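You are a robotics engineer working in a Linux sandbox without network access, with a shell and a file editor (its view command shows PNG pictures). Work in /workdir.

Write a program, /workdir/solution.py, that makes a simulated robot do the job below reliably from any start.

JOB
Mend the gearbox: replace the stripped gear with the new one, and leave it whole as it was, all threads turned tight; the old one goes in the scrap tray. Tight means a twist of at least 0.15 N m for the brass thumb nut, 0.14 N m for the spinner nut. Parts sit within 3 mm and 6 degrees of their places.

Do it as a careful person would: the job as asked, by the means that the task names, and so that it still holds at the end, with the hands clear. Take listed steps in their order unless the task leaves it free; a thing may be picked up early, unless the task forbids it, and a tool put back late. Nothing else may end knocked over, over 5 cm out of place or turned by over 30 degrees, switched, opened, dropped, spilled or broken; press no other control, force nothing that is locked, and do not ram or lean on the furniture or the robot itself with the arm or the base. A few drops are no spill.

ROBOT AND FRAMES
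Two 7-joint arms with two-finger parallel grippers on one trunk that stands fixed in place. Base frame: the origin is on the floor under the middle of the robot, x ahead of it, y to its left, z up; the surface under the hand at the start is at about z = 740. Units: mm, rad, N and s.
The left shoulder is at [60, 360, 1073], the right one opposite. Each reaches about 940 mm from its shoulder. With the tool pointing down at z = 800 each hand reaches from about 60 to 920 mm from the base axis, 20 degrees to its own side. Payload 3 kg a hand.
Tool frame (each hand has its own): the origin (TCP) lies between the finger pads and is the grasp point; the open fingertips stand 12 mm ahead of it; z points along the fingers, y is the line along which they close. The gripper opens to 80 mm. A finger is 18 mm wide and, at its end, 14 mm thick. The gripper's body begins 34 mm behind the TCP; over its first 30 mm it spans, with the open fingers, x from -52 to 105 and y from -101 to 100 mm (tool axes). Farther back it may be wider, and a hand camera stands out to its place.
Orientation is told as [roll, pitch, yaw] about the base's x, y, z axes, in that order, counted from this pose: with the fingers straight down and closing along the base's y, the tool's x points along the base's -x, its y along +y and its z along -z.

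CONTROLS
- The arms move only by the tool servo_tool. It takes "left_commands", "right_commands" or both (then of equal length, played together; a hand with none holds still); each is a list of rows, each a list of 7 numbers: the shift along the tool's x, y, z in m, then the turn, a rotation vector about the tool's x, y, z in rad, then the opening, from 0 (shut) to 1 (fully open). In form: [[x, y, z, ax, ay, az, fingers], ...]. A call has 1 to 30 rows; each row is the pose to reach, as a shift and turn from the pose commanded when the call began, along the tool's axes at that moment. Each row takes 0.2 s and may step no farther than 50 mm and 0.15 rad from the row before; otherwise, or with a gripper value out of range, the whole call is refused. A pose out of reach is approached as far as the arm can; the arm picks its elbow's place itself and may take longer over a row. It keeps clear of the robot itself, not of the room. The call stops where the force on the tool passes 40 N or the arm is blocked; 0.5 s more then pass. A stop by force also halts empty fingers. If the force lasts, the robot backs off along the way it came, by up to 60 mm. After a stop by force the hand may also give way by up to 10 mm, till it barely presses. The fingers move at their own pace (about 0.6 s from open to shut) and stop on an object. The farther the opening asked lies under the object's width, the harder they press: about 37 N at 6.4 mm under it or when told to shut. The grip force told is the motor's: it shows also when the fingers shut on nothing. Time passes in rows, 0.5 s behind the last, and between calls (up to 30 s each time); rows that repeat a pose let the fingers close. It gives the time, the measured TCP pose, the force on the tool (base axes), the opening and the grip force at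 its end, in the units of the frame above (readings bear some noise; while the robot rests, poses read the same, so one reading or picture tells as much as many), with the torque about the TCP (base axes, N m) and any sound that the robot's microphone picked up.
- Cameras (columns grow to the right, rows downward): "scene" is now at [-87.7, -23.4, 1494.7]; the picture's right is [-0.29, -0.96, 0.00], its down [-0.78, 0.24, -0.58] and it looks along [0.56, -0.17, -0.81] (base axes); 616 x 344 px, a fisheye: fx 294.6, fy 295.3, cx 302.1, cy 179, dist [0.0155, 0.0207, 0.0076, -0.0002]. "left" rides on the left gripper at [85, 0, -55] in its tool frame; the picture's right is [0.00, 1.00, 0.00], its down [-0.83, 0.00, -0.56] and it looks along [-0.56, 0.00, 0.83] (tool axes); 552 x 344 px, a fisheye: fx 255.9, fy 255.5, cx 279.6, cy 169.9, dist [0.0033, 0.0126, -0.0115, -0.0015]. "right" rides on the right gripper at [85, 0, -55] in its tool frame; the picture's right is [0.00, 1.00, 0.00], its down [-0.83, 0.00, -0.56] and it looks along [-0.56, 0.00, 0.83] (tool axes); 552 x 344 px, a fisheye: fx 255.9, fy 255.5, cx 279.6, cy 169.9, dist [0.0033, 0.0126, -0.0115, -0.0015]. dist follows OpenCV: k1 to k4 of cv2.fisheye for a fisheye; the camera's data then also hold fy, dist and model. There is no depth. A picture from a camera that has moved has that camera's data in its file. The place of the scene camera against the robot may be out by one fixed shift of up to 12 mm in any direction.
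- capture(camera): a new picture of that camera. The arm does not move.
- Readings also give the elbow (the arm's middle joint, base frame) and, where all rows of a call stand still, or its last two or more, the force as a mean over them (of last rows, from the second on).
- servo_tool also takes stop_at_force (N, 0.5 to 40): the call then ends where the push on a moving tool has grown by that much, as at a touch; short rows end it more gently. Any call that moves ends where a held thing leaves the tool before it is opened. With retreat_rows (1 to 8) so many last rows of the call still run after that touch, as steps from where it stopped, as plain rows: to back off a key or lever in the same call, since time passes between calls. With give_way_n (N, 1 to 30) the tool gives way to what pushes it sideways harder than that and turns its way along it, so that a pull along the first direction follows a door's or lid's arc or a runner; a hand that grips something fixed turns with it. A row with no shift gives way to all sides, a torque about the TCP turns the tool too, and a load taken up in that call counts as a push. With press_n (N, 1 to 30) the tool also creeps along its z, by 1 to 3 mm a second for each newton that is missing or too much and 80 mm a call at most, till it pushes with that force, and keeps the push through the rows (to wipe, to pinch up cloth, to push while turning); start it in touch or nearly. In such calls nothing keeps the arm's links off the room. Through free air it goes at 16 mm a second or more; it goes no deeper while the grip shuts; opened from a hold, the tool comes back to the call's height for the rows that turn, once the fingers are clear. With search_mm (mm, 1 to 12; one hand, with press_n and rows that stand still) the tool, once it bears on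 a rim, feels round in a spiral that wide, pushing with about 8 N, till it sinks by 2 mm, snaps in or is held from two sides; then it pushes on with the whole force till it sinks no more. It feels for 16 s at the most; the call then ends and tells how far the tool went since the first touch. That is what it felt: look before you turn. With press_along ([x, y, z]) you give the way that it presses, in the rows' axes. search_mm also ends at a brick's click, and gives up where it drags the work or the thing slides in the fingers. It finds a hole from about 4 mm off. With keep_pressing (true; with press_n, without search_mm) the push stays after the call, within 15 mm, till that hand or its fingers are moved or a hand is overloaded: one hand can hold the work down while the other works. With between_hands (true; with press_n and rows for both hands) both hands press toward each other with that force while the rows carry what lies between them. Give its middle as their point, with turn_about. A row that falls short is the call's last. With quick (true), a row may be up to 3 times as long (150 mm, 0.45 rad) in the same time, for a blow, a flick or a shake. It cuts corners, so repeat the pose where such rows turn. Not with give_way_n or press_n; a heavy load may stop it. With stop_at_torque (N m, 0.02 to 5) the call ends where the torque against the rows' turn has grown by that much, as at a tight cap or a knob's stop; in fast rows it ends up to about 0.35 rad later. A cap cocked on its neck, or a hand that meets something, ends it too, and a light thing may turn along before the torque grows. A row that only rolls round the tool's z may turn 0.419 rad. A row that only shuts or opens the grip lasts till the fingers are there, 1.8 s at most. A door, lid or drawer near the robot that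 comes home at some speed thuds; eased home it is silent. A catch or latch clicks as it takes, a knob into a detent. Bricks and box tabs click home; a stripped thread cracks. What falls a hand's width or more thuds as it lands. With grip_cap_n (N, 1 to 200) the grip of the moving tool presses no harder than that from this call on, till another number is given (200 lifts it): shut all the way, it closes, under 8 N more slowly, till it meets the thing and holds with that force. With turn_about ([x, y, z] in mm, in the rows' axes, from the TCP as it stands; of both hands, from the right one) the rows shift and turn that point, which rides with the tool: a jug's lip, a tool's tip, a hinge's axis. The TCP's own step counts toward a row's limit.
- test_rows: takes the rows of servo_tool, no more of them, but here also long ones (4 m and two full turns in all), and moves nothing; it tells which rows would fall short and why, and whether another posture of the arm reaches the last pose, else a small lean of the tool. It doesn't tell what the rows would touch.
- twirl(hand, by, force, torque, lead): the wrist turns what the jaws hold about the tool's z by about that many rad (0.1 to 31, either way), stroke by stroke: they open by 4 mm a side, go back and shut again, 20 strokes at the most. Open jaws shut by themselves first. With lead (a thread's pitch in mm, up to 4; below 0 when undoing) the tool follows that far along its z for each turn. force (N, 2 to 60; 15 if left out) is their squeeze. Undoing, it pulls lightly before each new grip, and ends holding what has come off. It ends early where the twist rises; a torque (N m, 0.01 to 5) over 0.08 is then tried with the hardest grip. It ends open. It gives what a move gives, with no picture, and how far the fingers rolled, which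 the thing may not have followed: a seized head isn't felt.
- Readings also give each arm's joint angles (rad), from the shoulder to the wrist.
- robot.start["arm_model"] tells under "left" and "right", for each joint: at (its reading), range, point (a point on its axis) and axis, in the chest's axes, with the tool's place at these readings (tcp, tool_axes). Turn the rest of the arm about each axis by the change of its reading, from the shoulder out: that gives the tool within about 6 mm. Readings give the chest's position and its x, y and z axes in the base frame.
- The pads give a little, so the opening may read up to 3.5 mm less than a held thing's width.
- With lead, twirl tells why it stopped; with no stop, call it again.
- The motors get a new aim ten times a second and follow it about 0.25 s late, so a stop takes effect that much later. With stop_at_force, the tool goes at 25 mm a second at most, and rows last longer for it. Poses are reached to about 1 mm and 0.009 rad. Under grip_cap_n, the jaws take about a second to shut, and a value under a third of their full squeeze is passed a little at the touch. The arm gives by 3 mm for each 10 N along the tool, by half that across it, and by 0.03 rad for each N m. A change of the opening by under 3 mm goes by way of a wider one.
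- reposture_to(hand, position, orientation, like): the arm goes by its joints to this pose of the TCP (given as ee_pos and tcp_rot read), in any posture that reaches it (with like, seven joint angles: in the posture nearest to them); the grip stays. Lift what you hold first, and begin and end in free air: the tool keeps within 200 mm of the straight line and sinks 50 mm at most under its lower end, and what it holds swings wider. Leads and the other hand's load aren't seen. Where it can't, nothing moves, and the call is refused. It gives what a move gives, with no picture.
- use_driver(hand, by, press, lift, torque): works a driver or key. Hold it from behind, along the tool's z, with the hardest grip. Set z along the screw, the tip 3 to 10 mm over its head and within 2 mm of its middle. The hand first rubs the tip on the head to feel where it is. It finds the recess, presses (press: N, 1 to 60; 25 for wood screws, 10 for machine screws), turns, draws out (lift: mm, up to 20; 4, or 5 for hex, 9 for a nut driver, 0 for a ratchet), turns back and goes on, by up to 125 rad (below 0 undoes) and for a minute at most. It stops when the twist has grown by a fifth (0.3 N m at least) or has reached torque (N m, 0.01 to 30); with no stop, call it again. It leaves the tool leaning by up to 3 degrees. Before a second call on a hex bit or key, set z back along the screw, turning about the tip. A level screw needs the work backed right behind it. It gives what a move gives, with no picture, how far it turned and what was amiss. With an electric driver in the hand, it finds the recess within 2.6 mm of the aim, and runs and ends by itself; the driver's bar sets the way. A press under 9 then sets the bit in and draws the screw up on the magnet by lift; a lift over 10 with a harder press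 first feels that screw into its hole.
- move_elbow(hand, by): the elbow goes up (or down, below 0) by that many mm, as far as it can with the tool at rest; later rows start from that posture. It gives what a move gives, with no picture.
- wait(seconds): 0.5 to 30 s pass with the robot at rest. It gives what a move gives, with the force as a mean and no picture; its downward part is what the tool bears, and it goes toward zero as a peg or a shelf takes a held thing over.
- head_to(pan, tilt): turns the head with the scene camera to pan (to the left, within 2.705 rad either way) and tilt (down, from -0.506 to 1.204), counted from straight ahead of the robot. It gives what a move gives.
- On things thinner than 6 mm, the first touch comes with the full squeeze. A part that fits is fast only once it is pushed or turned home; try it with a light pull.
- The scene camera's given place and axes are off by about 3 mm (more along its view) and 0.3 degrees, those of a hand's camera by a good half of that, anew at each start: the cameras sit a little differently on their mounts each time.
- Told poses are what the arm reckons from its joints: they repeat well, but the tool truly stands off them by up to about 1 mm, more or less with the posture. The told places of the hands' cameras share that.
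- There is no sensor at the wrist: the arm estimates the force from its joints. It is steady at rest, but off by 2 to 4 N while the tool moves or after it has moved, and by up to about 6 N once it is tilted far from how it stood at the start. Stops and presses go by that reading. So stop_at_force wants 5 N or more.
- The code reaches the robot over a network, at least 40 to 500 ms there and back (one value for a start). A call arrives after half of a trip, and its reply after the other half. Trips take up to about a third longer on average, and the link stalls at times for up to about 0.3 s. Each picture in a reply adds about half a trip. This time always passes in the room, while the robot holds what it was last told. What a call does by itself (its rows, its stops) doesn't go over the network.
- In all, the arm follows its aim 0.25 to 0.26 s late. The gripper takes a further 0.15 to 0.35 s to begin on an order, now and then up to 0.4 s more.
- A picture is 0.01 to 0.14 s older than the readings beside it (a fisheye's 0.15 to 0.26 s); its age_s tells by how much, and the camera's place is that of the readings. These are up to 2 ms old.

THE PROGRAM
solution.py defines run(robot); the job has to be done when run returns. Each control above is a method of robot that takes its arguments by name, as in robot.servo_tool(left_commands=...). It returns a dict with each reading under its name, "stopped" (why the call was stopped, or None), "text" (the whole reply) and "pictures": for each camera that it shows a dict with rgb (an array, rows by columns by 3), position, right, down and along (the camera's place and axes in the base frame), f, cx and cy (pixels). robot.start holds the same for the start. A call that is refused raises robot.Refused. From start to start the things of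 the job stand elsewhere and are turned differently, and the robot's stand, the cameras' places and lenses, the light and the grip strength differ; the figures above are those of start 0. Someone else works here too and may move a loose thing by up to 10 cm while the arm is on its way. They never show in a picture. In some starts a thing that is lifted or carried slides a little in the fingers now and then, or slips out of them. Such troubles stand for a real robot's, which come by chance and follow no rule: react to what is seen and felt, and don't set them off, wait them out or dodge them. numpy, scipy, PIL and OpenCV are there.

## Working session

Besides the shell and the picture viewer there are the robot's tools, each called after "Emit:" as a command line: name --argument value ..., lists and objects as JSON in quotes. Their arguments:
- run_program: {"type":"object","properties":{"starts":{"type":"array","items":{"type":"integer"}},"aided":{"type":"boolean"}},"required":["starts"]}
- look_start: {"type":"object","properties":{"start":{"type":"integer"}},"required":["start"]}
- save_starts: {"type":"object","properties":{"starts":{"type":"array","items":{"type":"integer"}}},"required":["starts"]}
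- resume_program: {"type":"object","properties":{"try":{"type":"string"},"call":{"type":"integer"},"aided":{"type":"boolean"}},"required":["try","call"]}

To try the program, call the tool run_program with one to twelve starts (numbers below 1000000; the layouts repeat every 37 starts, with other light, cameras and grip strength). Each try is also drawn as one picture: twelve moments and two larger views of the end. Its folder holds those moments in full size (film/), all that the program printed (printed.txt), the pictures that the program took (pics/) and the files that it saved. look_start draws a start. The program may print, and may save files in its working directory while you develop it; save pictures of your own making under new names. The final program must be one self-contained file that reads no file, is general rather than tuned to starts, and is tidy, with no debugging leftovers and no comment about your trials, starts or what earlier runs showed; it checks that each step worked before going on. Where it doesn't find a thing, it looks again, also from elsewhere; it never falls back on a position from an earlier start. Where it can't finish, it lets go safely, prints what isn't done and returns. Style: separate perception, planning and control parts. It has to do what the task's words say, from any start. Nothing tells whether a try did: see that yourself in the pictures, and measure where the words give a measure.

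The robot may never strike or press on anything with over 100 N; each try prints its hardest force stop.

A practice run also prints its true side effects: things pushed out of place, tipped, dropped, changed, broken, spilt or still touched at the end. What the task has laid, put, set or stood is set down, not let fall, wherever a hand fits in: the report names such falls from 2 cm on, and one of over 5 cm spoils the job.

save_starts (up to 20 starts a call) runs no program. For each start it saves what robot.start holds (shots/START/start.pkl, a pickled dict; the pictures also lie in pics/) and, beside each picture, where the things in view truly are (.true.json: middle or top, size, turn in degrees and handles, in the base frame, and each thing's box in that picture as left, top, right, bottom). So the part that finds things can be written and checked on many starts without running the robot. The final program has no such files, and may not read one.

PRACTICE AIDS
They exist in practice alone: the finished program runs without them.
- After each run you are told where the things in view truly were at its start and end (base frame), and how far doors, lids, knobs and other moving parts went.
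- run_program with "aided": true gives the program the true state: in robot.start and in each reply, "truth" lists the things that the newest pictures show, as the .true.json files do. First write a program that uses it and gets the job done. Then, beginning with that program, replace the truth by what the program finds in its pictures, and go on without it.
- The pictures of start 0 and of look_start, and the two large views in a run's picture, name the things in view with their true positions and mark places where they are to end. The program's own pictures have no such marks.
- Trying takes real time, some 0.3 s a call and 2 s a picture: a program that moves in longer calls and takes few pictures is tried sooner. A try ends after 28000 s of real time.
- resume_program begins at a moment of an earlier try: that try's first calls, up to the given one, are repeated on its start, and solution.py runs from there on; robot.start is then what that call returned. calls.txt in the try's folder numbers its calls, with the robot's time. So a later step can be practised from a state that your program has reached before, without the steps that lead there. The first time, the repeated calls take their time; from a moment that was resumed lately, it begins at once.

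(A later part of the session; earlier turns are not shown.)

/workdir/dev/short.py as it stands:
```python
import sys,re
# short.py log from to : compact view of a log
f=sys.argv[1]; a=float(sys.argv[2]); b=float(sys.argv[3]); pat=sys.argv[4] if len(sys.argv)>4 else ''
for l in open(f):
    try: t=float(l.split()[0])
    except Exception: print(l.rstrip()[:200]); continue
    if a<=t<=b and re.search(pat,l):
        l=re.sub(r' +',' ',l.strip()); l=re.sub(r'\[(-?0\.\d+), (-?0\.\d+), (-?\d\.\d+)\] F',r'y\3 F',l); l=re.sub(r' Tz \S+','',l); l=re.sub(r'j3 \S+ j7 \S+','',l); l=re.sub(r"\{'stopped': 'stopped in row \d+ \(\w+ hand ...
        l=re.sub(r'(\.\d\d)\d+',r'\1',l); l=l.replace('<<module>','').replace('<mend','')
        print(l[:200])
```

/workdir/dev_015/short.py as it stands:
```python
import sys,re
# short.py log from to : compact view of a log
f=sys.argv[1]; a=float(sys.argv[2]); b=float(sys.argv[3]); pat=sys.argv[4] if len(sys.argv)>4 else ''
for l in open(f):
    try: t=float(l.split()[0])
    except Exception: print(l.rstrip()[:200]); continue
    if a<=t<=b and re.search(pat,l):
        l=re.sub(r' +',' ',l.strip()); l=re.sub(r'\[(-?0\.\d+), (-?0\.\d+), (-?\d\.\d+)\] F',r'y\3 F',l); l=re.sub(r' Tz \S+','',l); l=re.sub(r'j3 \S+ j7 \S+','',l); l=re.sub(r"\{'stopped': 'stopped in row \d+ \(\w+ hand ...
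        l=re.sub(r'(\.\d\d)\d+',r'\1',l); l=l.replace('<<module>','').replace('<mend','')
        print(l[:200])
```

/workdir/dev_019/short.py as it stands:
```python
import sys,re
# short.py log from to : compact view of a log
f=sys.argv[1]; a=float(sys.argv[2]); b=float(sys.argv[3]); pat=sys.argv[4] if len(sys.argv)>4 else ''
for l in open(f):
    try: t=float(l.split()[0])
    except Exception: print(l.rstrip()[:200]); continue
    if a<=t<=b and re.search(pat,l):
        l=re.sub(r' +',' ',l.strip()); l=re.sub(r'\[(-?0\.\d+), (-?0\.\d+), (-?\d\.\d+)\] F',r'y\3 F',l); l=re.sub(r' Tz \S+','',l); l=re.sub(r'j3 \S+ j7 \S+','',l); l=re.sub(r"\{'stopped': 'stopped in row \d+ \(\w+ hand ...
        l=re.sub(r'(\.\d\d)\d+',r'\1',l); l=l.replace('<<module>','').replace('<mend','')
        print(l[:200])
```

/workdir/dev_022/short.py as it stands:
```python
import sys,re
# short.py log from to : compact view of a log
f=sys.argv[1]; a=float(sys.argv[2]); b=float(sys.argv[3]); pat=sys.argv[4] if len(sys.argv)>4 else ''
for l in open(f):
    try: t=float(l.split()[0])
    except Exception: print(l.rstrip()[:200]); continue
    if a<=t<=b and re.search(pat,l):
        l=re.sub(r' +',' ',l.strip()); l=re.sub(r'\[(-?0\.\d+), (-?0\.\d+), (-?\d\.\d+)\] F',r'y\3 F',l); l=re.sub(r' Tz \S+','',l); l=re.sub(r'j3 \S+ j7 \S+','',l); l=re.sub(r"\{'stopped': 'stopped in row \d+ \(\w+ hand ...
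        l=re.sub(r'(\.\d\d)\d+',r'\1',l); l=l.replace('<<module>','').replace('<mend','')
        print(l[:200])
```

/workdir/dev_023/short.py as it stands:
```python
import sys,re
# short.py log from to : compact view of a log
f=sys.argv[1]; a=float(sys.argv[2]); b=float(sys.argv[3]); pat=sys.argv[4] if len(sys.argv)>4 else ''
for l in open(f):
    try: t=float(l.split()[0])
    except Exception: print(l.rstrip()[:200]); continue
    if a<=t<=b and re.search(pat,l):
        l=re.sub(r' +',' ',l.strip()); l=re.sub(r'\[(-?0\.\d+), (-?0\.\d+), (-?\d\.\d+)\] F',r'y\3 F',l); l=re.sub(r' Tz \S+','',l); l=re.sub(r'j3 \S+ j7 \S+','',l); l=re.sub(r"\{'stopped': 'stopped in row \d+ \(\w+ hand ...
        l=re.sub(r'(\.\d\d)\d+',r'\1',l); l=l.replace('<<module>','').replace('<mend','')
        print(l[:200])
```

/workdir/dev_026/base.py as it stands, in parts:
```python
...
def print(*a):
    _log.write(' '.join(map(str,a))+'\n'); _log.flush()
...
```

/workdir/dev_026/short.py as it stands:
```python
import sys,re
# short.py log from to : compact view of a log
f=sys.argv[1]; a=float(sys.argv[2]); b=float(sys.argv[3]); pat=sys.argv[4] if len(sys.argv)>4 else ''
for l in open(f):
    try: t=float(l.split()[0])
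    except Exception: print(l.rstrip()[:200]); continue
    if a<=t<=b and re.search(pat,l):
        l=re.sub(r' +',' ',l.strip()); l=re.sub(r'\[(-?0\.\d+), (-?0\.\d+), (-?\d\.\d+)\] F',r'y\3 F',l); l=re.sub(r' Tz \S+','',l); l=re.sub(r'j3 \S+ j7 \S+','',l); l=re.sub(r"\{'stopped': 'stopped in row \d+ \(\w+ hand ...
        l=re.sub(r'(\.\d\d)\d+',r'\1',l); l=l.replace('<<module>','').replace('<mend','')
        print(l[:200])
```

```bash
cd /workdir && for r in 035_start158 029_start126; do echo == $r; grep -n 'propelle' runs/$r/log.txt | tail -22 | sed -E 's/ +/ /g; s/(\.[0-9][0-9])[0-9]+/\1/g; s/ Tz [^ ]+//; s/j3 [^ ]+ j7 [^ ]+//' | cut -c1-190; done
```

```text
== 035_start158
561: 1094.3 #535 start_thread<attach<fit l [749.6 249.1 884.2] [0.00, 0.0, 1.34] F [-0.4, 0.5, 1.8] w 25.6 g39  {propelle [ 0.4 -0.1 -25.2] y-95 t0} {spinner [0.4 0.9 2.8] y149 t0} 
562: 1097.1 #536 start_thread<attach<fit l [750.1 249.4 883.6] [0.00, 0.00, 3.12] F [-1.4, 1.1, 3.3] w 25.6 g39  {propelle [ -0.1 -0.4 -24.6] y-95 t0} {spinner [-0.1 0.6 2.4] y-108 t0} 
563: 1097.9 #537 pulls_free<start_thread<attach l [750.2 249.4 883.6] [0.00, 0.00, 3.12] F [2.0, 0.7, -4.3] w 25.6 g39  {propelle [ -0.2 -0.4 -24.6] y-95 t0} {spinner [-0.2 0.6 2.4] y-108 t0
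564: 1102.9 #538 grip<screw_home<attach l [749.7 249.6 883.6] [0.00, 0.00, 1.34] F [0.9, -0.1, -1.0] w 26.0 g39  {propelle [ 0.3 -0.6 -24.6] y-95 t0} {spinner [0.3 0.4 2.4] y-108 t0} 
565: 1106.4 #539 screw_home<attach<fit l [749.8 249.1 882.9] [0.0, 0.00, 3.12] F [-0.4, -0.2, -2.8] w 26.0 g39  {propelle [ 0.2 -0.1 -23.9] y-95 t0} {spinner [0.2 0.9 2.1] y-6 t0} 
566: 1111.2 #540 grip<screw_home<attach l [749.4 248.8 884.5] [-0.00, -0.00, 1.34] F [-1.8, 0.7, -0.8] w 25.6 g39  {propelle [ 0.6 0.2 -25.5] y-95 t0} {spinner [0.6 1.2 0.5] y-6 t0} 
567: 1114.0 #541 screw_home<attach<fit l [749.9 249. 884. ] [-0.00, 0.00, 3.12] F [-0.4, 1.2, -2.9] w 25.6 g39  {propelle [ 0.1 0. -25. ] y-95 t0} {spinner [0.1 1. 0. ] y97 t0} 
568: 1118.4 #542 grip<screw_home<attach l [749.6 249. 883.5] [0.0, -0.00, 1.33] F [-3.5, 2.0, -0.2] w 25.6 g39  {propelle [ 0.4 0. -24.5] y-95 t0} {spinner [0.4 1. 0.5] y96 t0} 
569: 1121.2 #543 screw_home<attach<fit l [750.1 249.3 883.1] [-0.00, 0.00, 3.12] F [-0.9, 1.6, -4.3] w 25.6 g39  {propelle [ -0.1 -0.3 -24.1] y-95 t0} {spinner [-0.1 0.7 0.9] y-163 t0} 
570: 1126.4 #544 grip<screw_home<attach l [749.6 248.9 882.6] [-0.00, -0.00, 1.33] F [-1.7, 0.9, 0.7] w 26.0 g39  {propelle [ 0.4 0.1 -23.6] y-95 t0} {spinner [0.4 1.1 1.4] y-163 t0} 
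571: 1129.2 #545 screw_home<attach<fit l [750.3 249.2 881.9] [-0.00, 0.00, 3.11] F [-1.0, 2.6, -0.5] w 26.0 g39  {propelle [ -0.3 -0.2 -22.9] y-95 t0} {spinner [-0.3 0.8 1.1] y-61 t0} 
572: 1133.8 #546 grip<screw_home<attach l [749.8 249.4 881.6] [-0.00, 0.00, 1.33] F [-2.1, 1.1, 2.0] w 25.6 g39  {propelle [ 0.2 -0.4 -22.6] y-95 t0} {spinner [0.2 0.6 1.4] y-60 t0} 
573: 1137.3 #547 screw_home<attach<fit l [749.7 249.2 881.2] [-0.00, 0.0, 3.12] F [-0.2, 1.0, -4.4] w 25.6 g39  {propelle [ 0.3 -0.2 -22.2] y-95 t0} {spinner [0.3 0.8 0.8] y42 t0} 
574: 1142.6 #548 grip<screw_home<attach l [749.6 248.9 881.2] [-0.00, 0.00, 1.34] F [-1.5, -0.1, 1.3] w 26.0 g39  {propelle [ 0.4 0.1 -22.2] y-95 t0} {spinner [0.4 1.1 0.8] y42 t0} 
575: 1145.4 #549 screw_home<attach<fit l [750.2 249.2 880.7] [-0.00, 0.00, 3.11] F [-0.6, 1.7, 0.2] w 26.0 g39  {propelle [ -0.2 -0.2 -21.7] y-95 t0} {spinner [-0.2 0.8 0.3] y144 t0} 
576: 1149.8 #550 grip<screw_home<attach l [749.5 248.8 879.6] [-0.00, 0.0, 1.33] F [-2.0, 0.3, 0.4] w 25.6 g39  {propelle [ 0.5 0.2 -20.6] y-95 t0} {spinner [0.5 1.2 1.4] y144 t0} 
577: 1152.7 #551 screw_home<attach<fit l [750.1 249.2 879.2] [-0.00, 0.0, 3.11] F [0.0, 2.4, -0.7] w 25.6 g39  {propelle [ -0.1 -0.2 -20.2] y-95 t0} {spinner [-0.1 0.8 1.8] y-113 t0} 
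578: 1157.1 #552 grip<screw_home<attach l [749.5 249.1 878.3] [-0.00, -0.00, 1.33] F [-1.9, 1.2, -0.6] w 25.6 g39  {propelle [ 0.5 -0.1 -19.3] y-95 t0} {spinner [0.5 0.9 2.7] y-113 t0} 
579: 1159.8 #553 screw_home<attach<fit l [749.9 249.2 879.3] [-0.00, 0.00, 3.12] F [-0.4, 0.6, 0.5] w 26.0 g40  {propelle [ 0.1 -0.2 -20.3] y-95 t0} {spinner [0.1 0.8 0.7] y147 t0} 
580: 1164.4 #554 grip<screw_home<attach l [749.5 248.7 877.8] [0.0, 0.0, 1.33] F [-2.0, 0.4, -1.0] w 25.6 g39  {propelle [ 0.5 0.3 -18.8] y-95 t0} {spinner [0.5 1.3 2.2] y147 t0} 
581: 1167.2 #555 screw_home<attach<fit l [749.4 249.1 878.8] [-0.00, -0.00, 3.12] F [0.2, 0.2, -0.8] w 26.0 g39  {propelle [ 0.6 -0.1 -19.8] y-95 t0} {spinner [0.6 0.9 1.2] y147 t0} 
582: 1170.6 #556 grip<screw_home<attach l [749.6 249.2 878.3] [-0.00, -0.00, -0.91] F [-1.7, 0.8, -0.2] w 25.6 g39  {propelle [ 0.4 -0.2 -19.3] y-95 t0} {spinner [0.4 0.8 1.7] y147 t0} 
== 029_start126
613: 1325.7 #581 start_thread<attach<fit l [749.9 249.6 884. ] [0.0, -0.00, 1.34] F [0.6, 0.6, 5.0] w 25.6 g31  {propelle [ 0.1 -0.6 -25. ] y-94 t0} {spinner [0.1 0.4 2. ] y153 t0} 
614: 1328.7 #582 start_thread<attach<fit l [750.1 249.8 883.4] [-0.00, -0.00, 3.12] F [-2.1, 3.2, 4.8] w 25.6 g32  {propelle [ -0.1 -0.8 -24.4] y-94 t0} {spinner [-0.1 0.2 2.6] y-105 t0} 
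615: 1329.7 #583 pulls_free<start_thread<attach l [750.1 249.8 883.4] [-0.00, -0.00, 3.12] F [1.5, 2.0, -4.1] w 25.6 g31  {propelle [ -0.1 -0.8 -24.4] y-94 t0} {spinner [-0.1 0.2 2.6] y-105 
616: 1334.6 #584 grip<screw_home<attach l [749.9 250.1 883.7] [0.00, 0.00, 1.34] F [-1.3, 2.3, 0.3] w 26.0 g31  {propelle [ 0.1 -1.1 -24.7] y-94 t0} {spinner [ 0.1 -0.1 2.3] y-105 t0} 
617: 1338.4 #585 screw_home<attach<fit l [749.7 249.9 883.2] [-0.00, -0.00, 3.12] F [1.7, 0.8, -1.1] w 26.0 g31  {propelle [ 0.3 -0.9 -24.2] y-94 t0} {spinner [0.3 0.1 1.8] y-3 t0} 
618: 1343.9 #586 grip<screw_home<attach l [749.9 249.2 884.4] [0.00, 0.0, 1.34] F [-0.9, 0.3, 2.5] w 25.6 g31  {propelle [ 0.1 -0.2 -25.4] y-94 t0} {spinner [0.1 0.8 0.6] y-3 t0} 
619: 1346.9 #587 screw_home<attach<fit l [750.2 249.6 883.9] [-0.00, 0.00, 3.12] F [7.0, 2.8, -0.3] w 25.6 g31  {propelle [ -0.2 -0.6 -24.9] y-94 t0} {spinner [-0.2 0.4 0.1] y101 t0} 
620: 1352.3 #588 grip<screw_home<attach l [749.8 249.4 882.4] [0.00, -0.00, 1.34] F [2.2, 2.5, 1.7] w 26.0 g31  {propelle [ 0.2 -0.4 -23.4] y-94 t0} {spinner [0.2 0.6 1.6] y101 t0} 
621: 1355.2 #589 screw_home<attach<fit l [750.2 249.7 881.9] [-0.00, -0.00, 3.11] F [6.1, 0.8, 0.4] w 26.0 g31  {propelle [ -0.2 -0.7 -22.9] y-94 t0} {spinner [-0.2 0.3 2.1] y-158 t0} 
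622: 1360.0 #590 grip<screw_home<attach l [749.8 249.4 881.9] [0.00, -0.00, 1.34] F [3.1, 1.1, 0.8] w 26.0 g32  {propelle [ 0.2 -0.4 -22.9] y-94 t0} {spinner [0.2 0.6 2.1] y-158 t0} 
623: 1363.1 #591 screw_home<attach<fit l [750.2 249.8 881.3] [-0.00, 0.0, 3.11] F [5.4, 0.6, 0.9] w 26.0 g30  {propelle [ -0.2 -0.8 -22.3] y-94 t0} {spinner [-0.2 0.2 1.7] y-56 t0} 
624: 1368.3 #592 grip<screw_home<attach l [749.8 249.6 880.8] [0.00, 0.00, 1.34] F [2.3, 0.8, -0.1] w 25.6 g31  {propelle [ 0.2 -0.6 -21.8] y-94 t0} {spinner [0.2 0.4 2.2] y-56 t0} 
625: 1371.3 #593 screw_home<attach<fit l [750.2 249.8 880.3] [-0.00, 0.00, 3.11] F [6.0, 0.5, -0.5] w 25.6 g30  {propelle [ -0.2 -0.8 -21.3] y-94 t0} {spinner [-0.2 0.2 1.7] y45 t0} 
626: 1376.3 #594 grip<screw_home<attach l [750. 249.9 880.6] [0.00, -0.00, 1.34] F [2.4, 1.7, 0.6] w 26.0 g31  {propelle [ 0. -0.9 -21.6] y-94 t0} {spinner [0. 0.1 1.4] y45 t0} 
627: 1380.1 #595 screw_home<attach<fit l [749.9 249.8 880.1] [-0.00, -0.00, 3.12] F [2.0, 0.7, -2.1] w 26.0 g31  {propelle [ 0.1 -0.8 -21.1] y-94 t0} {spinner [0.1 0.2 0.9] y147 t0} 
628: 1385.6 #596 grip<screw_home<attach l [749.9 249.2 880.7] [0.00, 0.00, 1.34] F [1.1, 2.7, 1.6] w 25.6 g31  {propelle [ 0.1 -0.2 -21.7] y-94 t0} {spinner [0.1 0.8 0.3] y147 t0} 
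629: 1388.5 #597 screw_home<attach<fit l [750.3 249.8 880.3] [-0.00, -0.00, 3.11] F [3.4, 1.7, 1.2] w 25.6 g31  {propelle [ -0.3 -0.8 -21.3] y-94 t0} {spinner [-0.3 0.2 0.7] y-109 t0} 
630: 1393.5 #598 grip<screw_home<attach l [749.9 249.8 879. ] [0.00, 0.00, 1.34] F [4.7, 1.0, 0.7] w 26.0 g31  {propelle [ 0.1 -0.8 -20. ] y-94 t0} {spinner [0.1 0.2 2. ] y-109 t0} 
631: 1396.7 #599 screw_home<attach<fit l [748.8 249.8 879.9] [0.0, -0.00, 3.12] F [-3.9, 3.2, -1.5] w 26.0 g31  {propelle [ 1.2 -0.8 -20.9] y-94 t0} {spinner [1.2 0.2 0.1] y152 t0} 
632: 1401.5 #600 grip<screw_home<attach l [749.7 249.1 877.9] [0.00, 0.00, 1.34] F [3.7, -0.4, -0.6] w 25.6 g31  {propelle [ 0.3 -0.1 -18.9] y-94 t0} {spinner [0.3 0.9 2.1] y152 t0} 
633: 1404.5 #601 screw_home<attach<fit l [749.2 250. 878.7] [-0.00, -0.00, 3.13] F [-0.6, 2.8, 1.1] w 26.2 g31  {propelle [ 0.8 -1. -19.7] y-94 t0} {spinner [0.8 0. 2.3] y152 t0} 
634: 1408.3 #602 grip<screw_home<attach l [750.2 249.7 878.6] [-0.00, 0.00, -0.90] F [1.6, 3.4, 0.7] w 26.0 g31  {propelle [ -0.2 -0.7 -19.6] y-94 t0} {spinner [-0.2 0.3 1.4] y152 t0} 
```

```bash
cd /workdir && python3 - <<'EOF'
import json,glob
for d in sorted(glob.glob('runs/035_start*')+glob.glob('runs/029_start*')):
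    last=None; seq=[]
    for l in open(d+'/meta.jsonl'):
        m=json.loads(l)
        for t in m.get('truth',[]):
            if 'slow flyer' in t['name'] and 'centre' in t:
                v=(round(t['centre'][2]),round(t['yaw']))
                if v!=last: seq.append((round(m['time']),)+v); last=v
    print(d[5:], seq[-4:])
EOF
```

```text
029_start112 [(3, 859, -90), (236, 794, -90), (363, 754, -90), (1208, 859, -91)]
029_start114 [(2, 859, -90), (185, 793, -91), (280, 754, -91), (1592, 859, -90)]
029_start116 [(2, 859, -90), (210, 794, -91), (317, 754, -91)]
029_start118 [(1, 859, -90), (133, 793, -90), (241, 754, -90)]
029_start120 [(2, 859, -90), (145, 795, -91), (255, 754, -91), (1125, 859, -90)]
029_start123 [(1, 859, -90), (185, 793, -90), (287, 754, -90), (1308, 859, -91)]
029_start126 [(2, 859, -90), (142, 793, -90), (248, 754, -90), (1296, 859, -94)]
029_start129 [(2, 859, -90), (147, 794, -90), (277, 754, -90)]
029_start135 [(2, 859, -90), (179, 793, -90), (277, 754, -90), (1524, 859, -91)]
029_start88 [(1, 859, -90), (194, 794, -85), (328, 754, -85), (1651, 859, -91)]
029_start94 [(2, 859, -90), (146, 794, -91), (263, 754, -91)]
029_start96 [(2, 859, -90), (144, 794, -91), (254, 754, -91)]
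035_start116 [(2, 859, -90), (172, 793, -91), (283, 754, -91), (1315, 859, -90)]
035_start148 [(619, 754, -88), (644, 754, -85), (1172, 745, 0), (1207, 859, -91)]
035_start150 [(2, 859, -90), (181, 795, -90), (281, 754, -90), (928, 859, -91)]
035_start152 [(2, 859, -90), (158, 793, -90), (274, 754, -90), (1260, 859, -90)]
035_start154 [(242, 754, -91), (283, 794, -91), (410, 754, -91), (1088, 859, -90)]
035_start156 [(228, 754, -92), (1194, 793, -92), (1203, 754, -92), (1235, 859, -91)]
035_start158 [(1, 859, -90), (131, 794, -90), (231, 754, -90), (1068, 859, -95)]
035_start161 [(246, 754, -90), (434, 754, -102), (794, 754, -107), (836, 754, -120)]
035_start164 [(215, 754, -91), (257, 794, -91), (362, 754, -91), (1318, 859, -90)]
035_start169 [(1, 859, -90), (151, 745, -90), (193, 794, -91), (316, 754, -92)]
035_start173 [(2, 859, -90), (196, 794, -91), (312, 754, -91), (1333, 859, -90)]
035_start94 [(2, 859, -90), (167, 745, -91), (319, 795, -91), (436, 754, -92)]
```

```bash
cd /workdir && for r in "035_start158 1025 1070" "029_start126 1255 1298"; do set -- $r; echo == $1; python3 dev/short.py runs/$1/log.txt $2 $3 | cut -c1-170; done
```

```text
== 035_start158
1025.7 #491 press_home<attach<fit l [750.3 192.6 869.8] y-1.08 F [-1.4, 0.6, -1.0] w 36.8 g0 
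1026.9 #492 press_home<attach<fit l [750.3 192.6 869.8] y-1.08 F [-1.5, 0.5, -0.9] w 0.0 g30  {nut [ -0.3 1.4 -32.8] y-166 t0}
1029.2 #493 feel_down<press_home<attach l [750.4 192.6 855.6] y-1.08 F [-0.8, 0.7, -0.2] w 0.0 g31  {nut [ -0.4 1.4 -18.6] y-166 t0} STOP the force on the tool changed 
1030.0 #494 feel_down<press_home<attach l [750.4 192.6 855.6] y-1.08 F [-2.5, 1.0, 3.1] w 0.0 g30  {nut [ -0.4 1.4 -18.6] y-166 t0}
1030.8 #495 feel_down<press_home<attach l [750.4 192.6 855.6] y-1.08 F [-0.6, 0.9, 0.3] w 0.0 g30  {nut [ -0.4 1.4 -18.6] y-166 t0}
1031.8 #496 unclasp<_run_code l [750.4 192.6 855.6] y-1.08 F [-0.5, 0.7, -0.9] w 14.0 g0 
1033.0 #497 travel<look<locate l [750. 193.3 927.4] y-1.08 F [-0.7, 0.5, -2.2] w 14.0 g0 
1035.6 #498 travel<look<locate l [688.3 514.7 928.5] y-1.57 F [-0.5, 0.0, 0.0] w 80.0 g0 
1035.6 #499 capture left look<look<locate<get_at
1035.6 GETAT propeller [688.56 515.82 749. ] lean 0 side 1 pitch 0 turn 0
1037.1 #500 travel<look<pick_up l [688.8 496. 928.5] y-1.55 F [-1.5, 0.9, 0.0] w 80.0 g0 
1038.5 #501 travel<look<pick_up l [689.2 495.5 862. ] y-1.55 F [-1.6, 0.5, 0.2] w 80.0 g0 
1038.5 #502 capture left look<look<pick_up<take
1040.5 #503 pick_up<take<fit l [689.3 515.7 861.6] y-1.56 F [-1.3, 0.3, 0.3] w 31.6 g0 
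1041.9 #504 pick_up<take<fit l [689.3 516. 793.5] y-1.56 F [-0.5, -0.1, -0.5] w 31.6 g0 
1043.9 #505 feel_down<pick_up<take l [688.8 515.8 765.2] y-1.56 F [-0.8, 0.2, -0.4] w 31.6 g0 
1044.9 #506 feel_down<pick_up<take l [688.8 515.7 762.1] y-1.56 F [-0.5, 0.8, 0.2] w 31.6 g0 
1045.9 #507 grip<pick_up<take l [688.7 515.7 762.4] y-1.55 F [0.0, 1.2, 0.6] w 16.8 g39  {propelle [ 0.3 0.3 -8.4] y-90 t0}
1050.5 #508 carry<slide_on<attach l [749.8 249.1 897.6] y-1.56 F [-1.0, 0.5, -0.4] w 16.8 g39  {propelle [ 0.2 -0.1 -8.6] y-95 t0}
1054.3 #509 feel_down<slide_on<attach l [750. 249.6 867.3] y-1.56 F [-1.3, 0.7, 0.5] w 16.8 g39  {new gear [ 0. 0.4 -36.3] y74 t0} {gear gua [ 0. -0.6 -41.3] y-90 t0} {pr
1055.1 #510 feel_down<slide_on<attach l [750. 249.6 867.2] y-1.56 F [-2.9, 1.0, 4.6] w 16.8 g39  {new gear [ 0. 0.4 -36.2] y74 t0} {gear gua [ 0. -0.6 -41.2] y-90 t0} {pr
1055.9 #511 feel_down<slide_on<attach l [749.9 249.6 867.2] y-1.56 F [-1.8, 0.6, 0.6] w 16.8 g39  {new gear [ 0.1 0.4 -36.2] y74 t0} {gear gua [ 0.1 -0.6 -41.2] y-90 t0} 
1057.1 #512 release<slide_on<attach l [749.9 249.6 867.2] y-1.56 F [-1.6, 0.5, 0.1] w 32.0 g0 
1058.0 #513 press_home<attach<fit l [750.2 249.1 889.7] y-1.56 F [-0.1, 0.8, -0.6] w 32.0 g0 
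1059.2 #514 press_home<attach<fit l [749.9 249.3 889.8] y-1.56 F [-0.7, 0.8, -0.7] w 9.6 g0 
1061.6 #515 feel_down<press_home<attach l [749.8 249.5 875.7] y-1.56 F [-0.7, 0.5, 0.2] w 9.6 g0  STOP the force on the tool changed 
1062.4 #516 feel_down<press_home<attach l [749.9 249.5 875.7] y-1.56 F [-1.8, 0.6, 3.1] w 10.0 g0 
1063.2 #517 feel_down<press_home<attach l [749.9 249.5 875.7] y-1.56 F [-1.0, 0.7, 0.1] w 9.6 g0 
1064.2 #518 travel<look<locate l [749.3 249.5 928.3] y-1.56 F [-0.6, 0.5, -0.8] w 9.6 g0 
1067.8 #519 travel<look<locate l [626.4 514.8 928.2] y0.26 F [-0.2, -0.4, -0.5] w 80.0 g0 
1067.8 #520 capture left look<look<locate<get_at
1067.8 GETAT spinner nut [624.04 516.74 749. ] lean 0 side 1 pitch 0 turn 0
1069.0 #521 travel<look<pick_up l [643.6 521.7 928. ] y0.27 F [-0.9, -0.3, -1.1] w 80.0 g0 
== 029_start126
1255.3 #542 unclasp<_run_code l [750.3 193.2 856.1] y-1.49 F [1.1, 2.8, 1.8] w 14.1 g0 
1256.7 #543 travel<locate<get_at l [750.7 193.2 927.6] y-1.49 F [0.8, 2.1, -2.0] w 14.1 g0 
1259.5 #544 travel<locate<get_at l [686.8 514.9 930. ] y-1.56 F [2.1, 0.3, 0.4] w 80.0 g0 
1259.5 #545 capture left look<look<locate<get_at
1259.5 GETAT propeller [687.06 515.49 749. ] lean 0 side 1 pitch 0 turn 0
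1261.4 #546 travel<pick_up<take l [687.4 495.4 928.9] y-1.56 F [0.7, 1.0, 0.4] w 80.0 g0 
1263.0 #547 travel<pick_up<take l [687.8 495.3 863.2] y-1.56 F [1.2, 0.3, 1.0] w 80.0 g0 
1263.0 #548 capture left look<look<pick_up<take
1265.7 #549 pick_up<take<fit l [687.6 515.1 861.7] y-1.55 F [0.4, 1.4, 0.3] w 31.7 g0 
1267.3 #550 pick_up<take<fit l [687. 515. 793.] y-1.56 F [-0.6, 0.8, 1.2] w 31.7 g0 
1269.5 #551 feel_down<pick_up<take l [687.4 515.2 764.8] y-1.55 F [0.0, 1.2, 0.3] w 31.7 g0 
1270.7 #552 feel_down<pick_up<take l [687.6 515.3 761.9] y-1.55 F [0.3, 1.5, 1.0] w 31.7 g0 
1272.0 #553 grip<pick_up<take l [687.6 515.2 761.8] y-1.55 F [0.3, 1.5, 1.3] w 17.0 g31  {propelle [ 0.4 -1.2 -7.8] y-90 t0}
1276.9 #554 carry<slide_on<attach l [750.6 249.5 896.9] y-1.56 F [-2.0, -0.1, 0.3] w 17.0 g31  {propelle [ 0.4 -0.5 -7.9] y-94 t0}
1280.8 #555 feel_down<slide_on<attach l [750.3 250.1 867.1] y-1.56 F [0.7, 0.8, 2.7] w 17.0 g31  {new gear [ -0.3 -0.1 -36.1] y-160 t0} {gear gua [ -0.3 -1.1 -41.1] y-90 
1281.8 #556 feel_down<slide_on<attach l [750.4 250.1 867. ] y-1.56 F [-0.9, 1.2, 6.0] w 17.0 g31  {new gear [ -0.4 -0.1 -36. ] y-160 t0} {gear gua [ -0.4 -1.1 -41. ] y-90
1282.8 #557 feel_down<slide_on<attach l [750.3 250.1 867.1] y-1.56 F [0.3, 0.9, 2.7] w 17.0 g31  {new gear [ -0.3 -0.1 -36.1] y-160 t0} {gear gua [ -0.3 -1.1 -41.1] y-90 
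1284.2 #558 release<slide_on<attach l [750.3 250.1 867. ] y-1.56 F [0.4, 0.8, 2.4] w 32.1 g0 
1285.4 #559 press_home<attach<fit l [750.2 249.9 889.9] y-1.56 F [2.4, 0.4, 0.6] w 32.1 g0 
1286.7 #560 press_home<attach<fit l [750.2 249.7 889.7] y-1.56 F [2.4, 0.6, 0.8] w 10.1 g0 
1289.1 #561 feel_down<press_home<attach l [750.9 249.8 876.1] y-1.56 F [2.5, 0.7, 2.9] w 10.1 g0  STOP the force on the tool changed 
1290.1 #562 feel_down<press_home<attach l [750.9 249.9 876.1] y-1.56 F [1.3, 1.1, 6.4] w 10.3 g1 
1291.1 #563 feel_down<press_home<attach l [749.7 249.7 876.1] y-1.56 F [1.9, 0.5, 2.5] w 10.1 g0 
1292.2 #564 travel<locate<get_at l [749.9 250.5 927.6] y-1.56 F [-1.1, 0.6, 0.0] w 10.1 g0 
1296.0 #565 travel<locate<get_at l [626.1 515. 927.4] y0.27 F [1.0, 2.7, 0.7] w 80.0 g0 
1296.0 #566 capture left look<look<locate<get_at
1296.0 GETAT spinner nut [620.32 514.38 749. ] lean 0 side 1 pitch 0 turn 0
1297.7 #567 travel<pick_up<take l [639.7 520.1 928.4] y0.26 F [-0.1, 0.9, 0.6] w 80.0 g0 
```

```bash
cd /workdir && cat dev/p_perc.py
```

```text
# ----------------------------------------------------------------------------------------
# Perception
# ----------------------------------------------------------------------------------------

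CAMERA_PLACE = np.array([85.0, 0.0, -55.0])
CAMERA_AXES = np.array([[0, 1, 0], [-0.8271, 0, -0.5621], [-0.5621, 0, 0.8271]])
IMAGE_CIRCLE = 275.0
PALM_ROW = 120.0
GLARE = 238

# log(red / green) and log(blue / green), counted from the colour of the mat
COLOURS = {"mat": (0.0, 0.0), "blue": (-0.02, 0.2), "grey": (0.22, -0.08), "tan": (0.47, -0.47),
           "brass": (0.55, -1.1), "red": (1.05, -0.18)}
CLOSE_LIKENESS = 0.7
GOOD_LIKENESS = 0.58
FAIR_LIKENESS = 0.45
FAINT_LIKENESS = 0.25


def project(picture, rays):
    """Fisheye pixels of rays given in the camera's axes."""
    off_axis = np.maximum(np.hypot(rays[..., 0], rays[..., 1]), 1e-9)
    angle = np.arctan2(off_axis, rays[..., 2])
    bent = angle * np.polyval([*picture["dist"][::-1], 1], np.minimum(angle, 1.3) ** 2)
    return (rays[..., :2] * (bent / off_axis)[..., None] * [picture["f"], picture["fy"]]
            + [picture["cx"], picture["cy"]])


def log_colours(picture, blur):
    return np.log(gaussian_filter(picture["rgb"].astype(np.float32), (blur, blur, 0)) + 4)


def chroma(picture):
    logs = log_colours(picture, 0.9)
    return logs[..., [0, 2]] - logs[..., [1]]


def mat_colour(picture):
    """The commonest greenish colour, which serves as the camera's white balance."""
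    colours = chroma(picture)[picture["rgb"].max(axis=2) > 50]
    colours = colours[colours[:, 0] <= np.percentile(colours[:, 0], 25)]
    return np.median(colours, axis=0)


def mount_error(picture, opening):
    """How far the camera sits off its told place (tool axes), from the outline of the pads."""
    inner, outer = opening / 2, opening / 2 + 9.5
    edges = [((9, outer, -2.3), (9, outer, 7.7), (0, 1, 0)),
             ((9, inner + 2.5, 9.7), (9, outer - 1.5, 9.7), (0, 0, 1)),
             ((7, outer, -4.3), (-8.3, outer, -4.3), (0, 1, 0)),
             ((-10.3, inner + 2, -4.3), (-10.3, outer - 2, -4.3), (-1, 0, 0))]
    points, outward = [], []
    for (start, end, out), mirror in product(edges, ((1, 1, 1), (1, -1, 1))):
        line = np.linspace(start, end, 8) * mirror - CAMERA_PLACE
        first, last, beside = project(picture, np.array(
            [line[0], line[-1], line[0] + 0.1 * np.multiply(out, mirror)]) @ CAMERA_AXES.T)
        normal = (last - first)[::-1] * (1, -1) / np.linalg.norm(last - first)
        points.extend(line)
        outward.extend([normal * np.sign(normal @ (beside - first))] * len(line))
    points, outward = np.array(points), np.array(outward)
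    grey = gaussian_filter(picture["rgb"].mean(axis=2), 0.7)

    def contrast(errors, gap):
        pixels = project(picture, (points - errors[..., None, :]) @ CAMERA_AXES.T)
        return [map_coordinates(grey, np.moveaxis(pixels + side * gap * outward, -1, 0)[::-1], order=1)
                for side in (1, -1)]

    grid = np.array(list(product(np.arange(-6, 6.1, 0.75), repeat=3)))
    bright, dark = np.sqrt(contrast(grid, 2.0))
    rough = grid[np.clip(bright - dark, -2, 2).mean(axis=1).argmax()]
    weights = 1 / np.maximum(np.subtract(*contrast(rough, 3.0)), 25)
    return minimize(lambda error: -np.subtract(*contrast(error, 1.0)) @ weights, rough, method="Nelder-Mead",
                    options={"initial_simplex": rough + np.vstack([np.zeros(3), 0.5 * np.eye(3)]),
                             "xatol": 0.02}).x


class Grid:
    """A square raster on the table, with rows along y and columns along x."""

    def __init__(self, centre, half, cell):
        self.cell, self.size = cell, 2 * int(np.ceil(half / cell)) + 1
        self.corner = np.array(centre[:2], float) - cell * (self.size // 2)

    def points(self, z):
        xs, ys = np.meshgrid(*(self.corner[:, None] + self.cell * np.arange(self.size)))
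        return np.stack([xs, ys, np.full_like(xs, z)], axis=-1)

    def cells(self, points):
        return (points[..., :2] - self.corner) / self.cell

    def blank(self):
        return np.zeros((self.size, self.size), np.uint8)

    def read(self, raster, points):
        cells = np.clip(np.round(self.cells(points)).astype(int), 0, self.size - 1)
        return raster[cells[..., 1], cells[..., 0]]

    def within(self, reach, centre):
        return np.linalg.norm(self.points(centre[2]) - centre, axis=-1) <= reach


BENCH = Grid((600, 0), 750, 3.0)


def fill_hull(mask, points):
    cv2.fillConvexPoly(mask, cv2.convexHull(np.round(points * 16).astype(np.int32)), 1, shift=4)
    return mask


def hull_of(mask):
    blank = np.zeros(mask.shape, np.uint8)
    return fill_hull(blank, np.argwhere(mask)[:, ::-1]) if mask.any() else blank


def patches(mask):
    """The connected parts of a mask of the bench that are larger than a hand."""
    count, labels, stats, _ = cv2.connectedComponentsWithStats(mask.astype(np.uint8))
    return [labels == i for i in range(1, count) if stats[i, cv2.CC_STAT_AREA] * BENCH.cell ** 2 > 120 ** 2]


def pieces_of(things):
    return [piece for thing in things for piece in thing.pieces]


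def disc(radius):
    return cv2.getStructuringElement(cv2.MORPH_ELLIPSE, (2 * int(round(radius)) + 1,) * 2)


def grown(mask, by):
    """A mask of the bench, grown by that many mm."""
    return cv2.dilate(mask.astype(np.uint8), disc(by / BENCH.cell)) > 0


class View:
    """A picture of a hand camera, sorted into colours; what the hand hides counts as unseen."""

    def __init__(self, picture, error, mat, hiding):
        self.picture = picture
        self.axes = np.array([picture["right"], picture["down"], picture["along"]])
        self.eye = picture["position"] + self.axes.T @ CAMERA_AXES @ error
        gaps = chroma(picture)[:, :, None] - mat - np.array(list(COLOURS.values()))
        self.colours = np.square(gaps).sum(axis=-1).argmin(axis=-1)
        rows, columns = np.indices(self.colours.shape) - np.reshape([picture["cy"], picture["cx"]], (2, 1, 1))
        self.seen = (np.hypot(rows, columns) < IMAGE_CIRCLE) & (rows < PALM_ROW) & ~self.covered_by(hiding)

    def pixels(self, points):
        return project(self.picture, (points - self.eye) @ self.axes.T)

    def silhouette(self, pieces):
        mask = np.zeros(self.colours.shape, np.uint8)
        for piece in pieces:
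            fill_hull(mask, self.pixels(piece))
        return mask

    def covered_by(self, pieces):
        return cv2.dilate(self.silhouette(pieces), disc(5)) > 0

    def confine(self, table):
        """Count whatever is seen beyond the table as unseen."""
        rims, _ = cv2.findContours(table.astype(np.uint8), cv2.RETR_EXTERNAL, cv2.CHAIN_APPROX_NONE)
        rim = self.pixels(prism(BENCH.corner + BENCH.cell * max(rims, key=len)[:, 0], (TABLE,)))
        self.seen &= cv2.fillPoly(np.zeros(self.seen.shape, np.uint8), [np.round(rim).astype(np.int32)], 1) > 0

    def showing(self, colour):
        return self.seen & (self.colours == list(COLOURS).index(colour))

    def flatten(self, image, grid, z):
        """The image laid onto the level plane at height z."""
        pixels = self.pixels(grid.points(z)).astype(np.float32)
        return cv2.remap(image.astype(np.float32), pixels[..., 0], pixels[..., 1], cv2.INTER_LINEAR)

    def pixel_size(self, thing):
        return float(max(np.linalg.norm(thing.pos - self.eye) / self.picture["f"], thing.kind.radius / 120))

    def evidence(self, guess, others):
        """1 where the guess's colour shows, -1 where not, 0 where glare or other things leave it open."""
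        z = guess.pos[2] + guess.kind.level
        alike = [piece for other in others for piece in other.passing_for(guess)]
        hiding = [np.maximum(piece, (-np.inf, -np.inf, z))
                  for piece in pieces_of(others) if piece[:, 2].max() > z]
        clear = self.seen & ~self.covered_by(hiding) & (self.picture["rgb"][..., 1] < GLARE)
        return np.where(self.showing(guess.kind.colour), ~self.covered_by(alike), -1 * clear)

    def sharpened(self, evidence):
        """The evidence with its borders put where the picture is half way between the two sides."""
        showing = (evidence > 0).astype(np.uint8)
        core, ground = cv2.erode(showing, disc(1)) > 0, cv2.dilate(showing, disc(4)) == 0
        if not core.any():
            return evidence
        image = gaussian_filter(self.picture["rgb"].astype(np.float32), (0.5, 0.5, 0))
        inner, outer = (image[tuple(distance_transform_edt(~side, return_indices=True)[1])]
                        for side in (core, ground))
        share = ((image - outer) * (inner - outer)).sum(axis=-1) / (np.square(inner - outer).sum(axis=-1) + 1)
        return np.where(core | ground | (evidence == 0), evidence, np.clip(2 * share - 1, -1, 1))

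    def outline(self, thing, cell, border, in_perspective=True):
        """The thing's outline on its level, and the grid that it is drawn on."""
        z = thing.pos[2] + thing.kind.level
        pieces = thing.pieces[:thing.kind.shown]
        if in_perspective:
            pieces = [self.eye + (piece - self.eye) * (z - self.eye[2]) / (piece[:, 2:] - self.eye[2])
                      for piece in pieces]
        grid = Grid(thing.pos, np.abs(np.vstack(pieces) - thing.pos)[:, :2].max() + border, cell)
        shape = grid.blank()
        for piece in pieces:
            fill_hull(shape, grid.cells(piece))
        return shape, grid

    def fit(self, evidence, guess, reach, turns, cell, softness, in_perspective=True, allowed=None):
        """The place and turn within reach at which the outline suits the evidence best."""
        grid = Grid(guess.pos, reach + 1.5 * guess.kind.radius + 6 * softness, cell)
        flat = self.flatten(evidence, grid, guess.pos[2] + guess.kind.level)
        flat = np.subtract(*(cv2.GaussianBlur(flat, (0, 0), k * softness / cell) for k in (1, 2.5)))
        places = grid.points(guess.pos[2])
        within = grid.within(reach, guess.pos) & (allowed is None or BENCH.read(allowed, places))
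        if not within.any():
            return None
        fits = []
        for turn in (0,) if guess.kind.round else np.radians(turns):
            shape, _ = self.outline(replace(guess, yaw=guess.yaw + turn), cell, cell, in_perspective)
            scores = cv2.filter2D(flat, -1, shape / shape.sum())[within]
            fits.append((scores.max(), Thing(guess.kind, places[within][scores.argmax()], guess.yaw + turn)))
        return best(fits)[1]

    def likeness(self, evidence, thing):
        """1 if the thing's colour fills its outline and is absent around it, 0 if nothing differs."""
        pixel = self.pixel_size(thing)
        shape, grid = self.outline(thing, pixel, 10 * pixel)
        flat = self.flatten(evidence, grid, thing.pos[2] + thing.kind.level)
        around = cv2.dilate(shape, disc(8)) > cv2.dilate(shape, disc(3))
        inside, outside = (part.mean() / max(np.abs(part).mean(), 0.6)
                           for part in (flat[cv2.erode(shape, disc(1)) > 0], flat[around]))
        return float(inside - outside) / 2 if (flat[shape > 0] > 0).mean() > 0.2 else 0.0

    def find(self, guess, reach, others=(), allowed=None):
        """The likeness and the best match for the guess's kind at its height within reach."""
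        evidence = self.evidence(guess, others)
        cell = float(np.clip(guess.kind.radius / 15, 1, 4))
        thing = self.fit(evidence, guess, reach, range(-90, 90, 6), cell, 2 * cell + 2, False, allowed)
        if thing is None:
            return 0.0, guess
        pixel = self.pixel_size(thing)
        thing = self.fit(evidence, thing, 8 + 6 * pixel, range(-8, 9, 2), pixel, 2.5 * pixel)
        thing = self.fit(evidence, thing, 3 * pixel, np.arange(-1.5, 1.6, 0.5), pixel / 2, 2.5 * pixel)
        return self.likeness(evidence, thing), thing

    def centred_on_holes(self, thing):
        """The thing moved so that the holes in its top lie on the dark spots seen there."""
        grid = Grid(thing.pos, max(abs(along) + radius for along, radius in thing.kind.holes) + 10, 0.2)
        places = grid.points(thing.pos[2])
        pattern = np.zeros(places.shape[:2], np.float32)
        for along, radius in thing.kind.holes:
            beyond = np.linalg.norm(places - thing.point(along), axis=-1) - radius
            hole, rim = (-2.5 < beyond) & (beyond < 0), (0 < beyond) & (beyond < 2.5)
            pattern += (rim / rim.sum() - hole / hole.sum()) / len(thing.kind.holes)
        light = self.flatten(log_colours(self.picture, 0.6)[..., 0], grid, thing.pos[2] + thing.kind.height)
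        near = grid.within(6, thing.pos)
        scores = cv2.filter2D(light, -1, pattern)[near]
        return replace(thing, pos=places[near][scores.argmax()]) if scores.max() > 0.2 else thing

    def on_bench(self, mask):
        return self.flatten(mask, BENCH, TABLE) > 0.5

    def paper(self, ignoring):
        """Where on the bench something bright and colourless is seen."""
        green = self.picture["rgb"][..., 1]
        bright = green > np.median(green[self.showing("mat")])
        return self.on_bench(self.showing("grey") & bright & ~self.covered_by(pieces_of(ignoring)))


class Camera:
    """A hand camera, calibrated on a picture of the bench that it took with open fingers."""

    def __init__(self, picture, opening):
        self.error, self.mat = mount_error(picture, opening), mat_colour(picture)

    def view(self, picture, hiding):
        return View(picture, self.error, self.mat, hiding)


def best(matches):
    return max(matches, key=lambda match: match[0])


def attitudes(views, guess, allowed, others):
    """For each attitude of the part, the score and the place that suit views from all round best."""
    part, cell = guess.kind, max(0.6, guess.kind.radius / 40)
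    evidence = [view.sharpened(view.evidence(guess, others)) for view in views]

    def match(thing, reach, turns):
        grid = Grid(thing.pos, reach + part.radius + 1.3 * part.height, cell)
        flats = [view.flatten(image, grid, thing.pos[2] + part.level) for view, image in zip(views, evidence)]
        places = grid.points(thing.pos[2])
        within = grid.within(reach, thing.pos) & BENCH.read(allowed, places)
        for turn in (0,) if thing.kind.round else np.radians(turns):
            turned = replace(thing, yaw=thing.yaw + turn)
            scores = sum(cv2.filter2D(flat, -1, view.outline(turned, cell, cell)[0].astype(np.float32))
                         for view, flat in zip(views, flats)) + np.where(within, 0, -np.inf)
            yield scores.max(), replace(turned, pos=places.reshape(-1, 3)[scores.argmax()])

    for kind in (part, *map(part.toppled, part.leans), *map(part.rolled, part.rolls)):
        _, thing = best(match(replace(guess, kind=kind), 30, range(0, 360, 15) if kind.lean else (-10, 0, 10)))
        yield best(match(thing, 6, range(-9, 10, 3)))


def freely_fitted(views, thing, others):
    """The score and the pose of a long part, which may lie at any height and slope."""
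    evidence = [view.sharpened(view.evidence(thing, others)) for view in views]

    def moved(by):
        yaw, slope = by[3:] / thing.kind.radius
        return Thing(thing.kind, thing.pos + by[:3], thing.yaw + yaw, slope)

    def misfit(by):
        pieces = moved(by).pieces
        return -sum(image[view.silhouette(pieces) > 0].sum() for view, image in zip(views, evidence))

    change = np.zeros(5)
    for size in (8, -4):
        result = minimize(misfit, change, method="Nelder-Mead", bounds=[(-12, 12)] * 4 + [(-35, 35)],
                          options={"initial_simplex": change + size * np.eye(6, 5), "xatol": 0.3, "fatol": 20})
        change = result.x
    return -result.fun, moved(change)


def recognise(views, guesses, others):
    """The likeness and the pose of the part near one of the guesses, each with where it may lie."""
    matches = map(best, zip(*(attitudes(views, guess, allowed, others) for guess, allowed in guesses)))
    _, thing = best((score, thing) if thing.kind.part.round else freely_fitted(views, thing, others)
                    for score, thing in matches)
    return np.mean(sorted(view.likeness(view.evidence(thing, others), thing) for view in views)[1:]), thing


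def find_mat(views):
    """Where the bench is bare, small stains aside."""
    mat = np.any([view.on_bench(view.showing("mat")) for view in views], axis=0)
    mat = max(patches(mat), key=np.sum, default=mat).astype(np.uint8)
    return cv2.morphologyEx(mat, cv2.MORPH_CLOSE, disc(4)) > 0


def find_leaflets(views, mat, ignoring):
    """Where large sheets of paper stand on the bench."""
    table, sheets = cv2.erode(hull_of(mat), disc(5)), BENCH.blank()
    paper = np.any([view.paper(ignoring) for view in views], axis=0) & ~mat
    for patch in patches(cv2.morphologyEx(table * paper, cv2.MORPH_OPEN, disc(2))):
        sheets |= hull_of(patch)
    return sheets > 0
```

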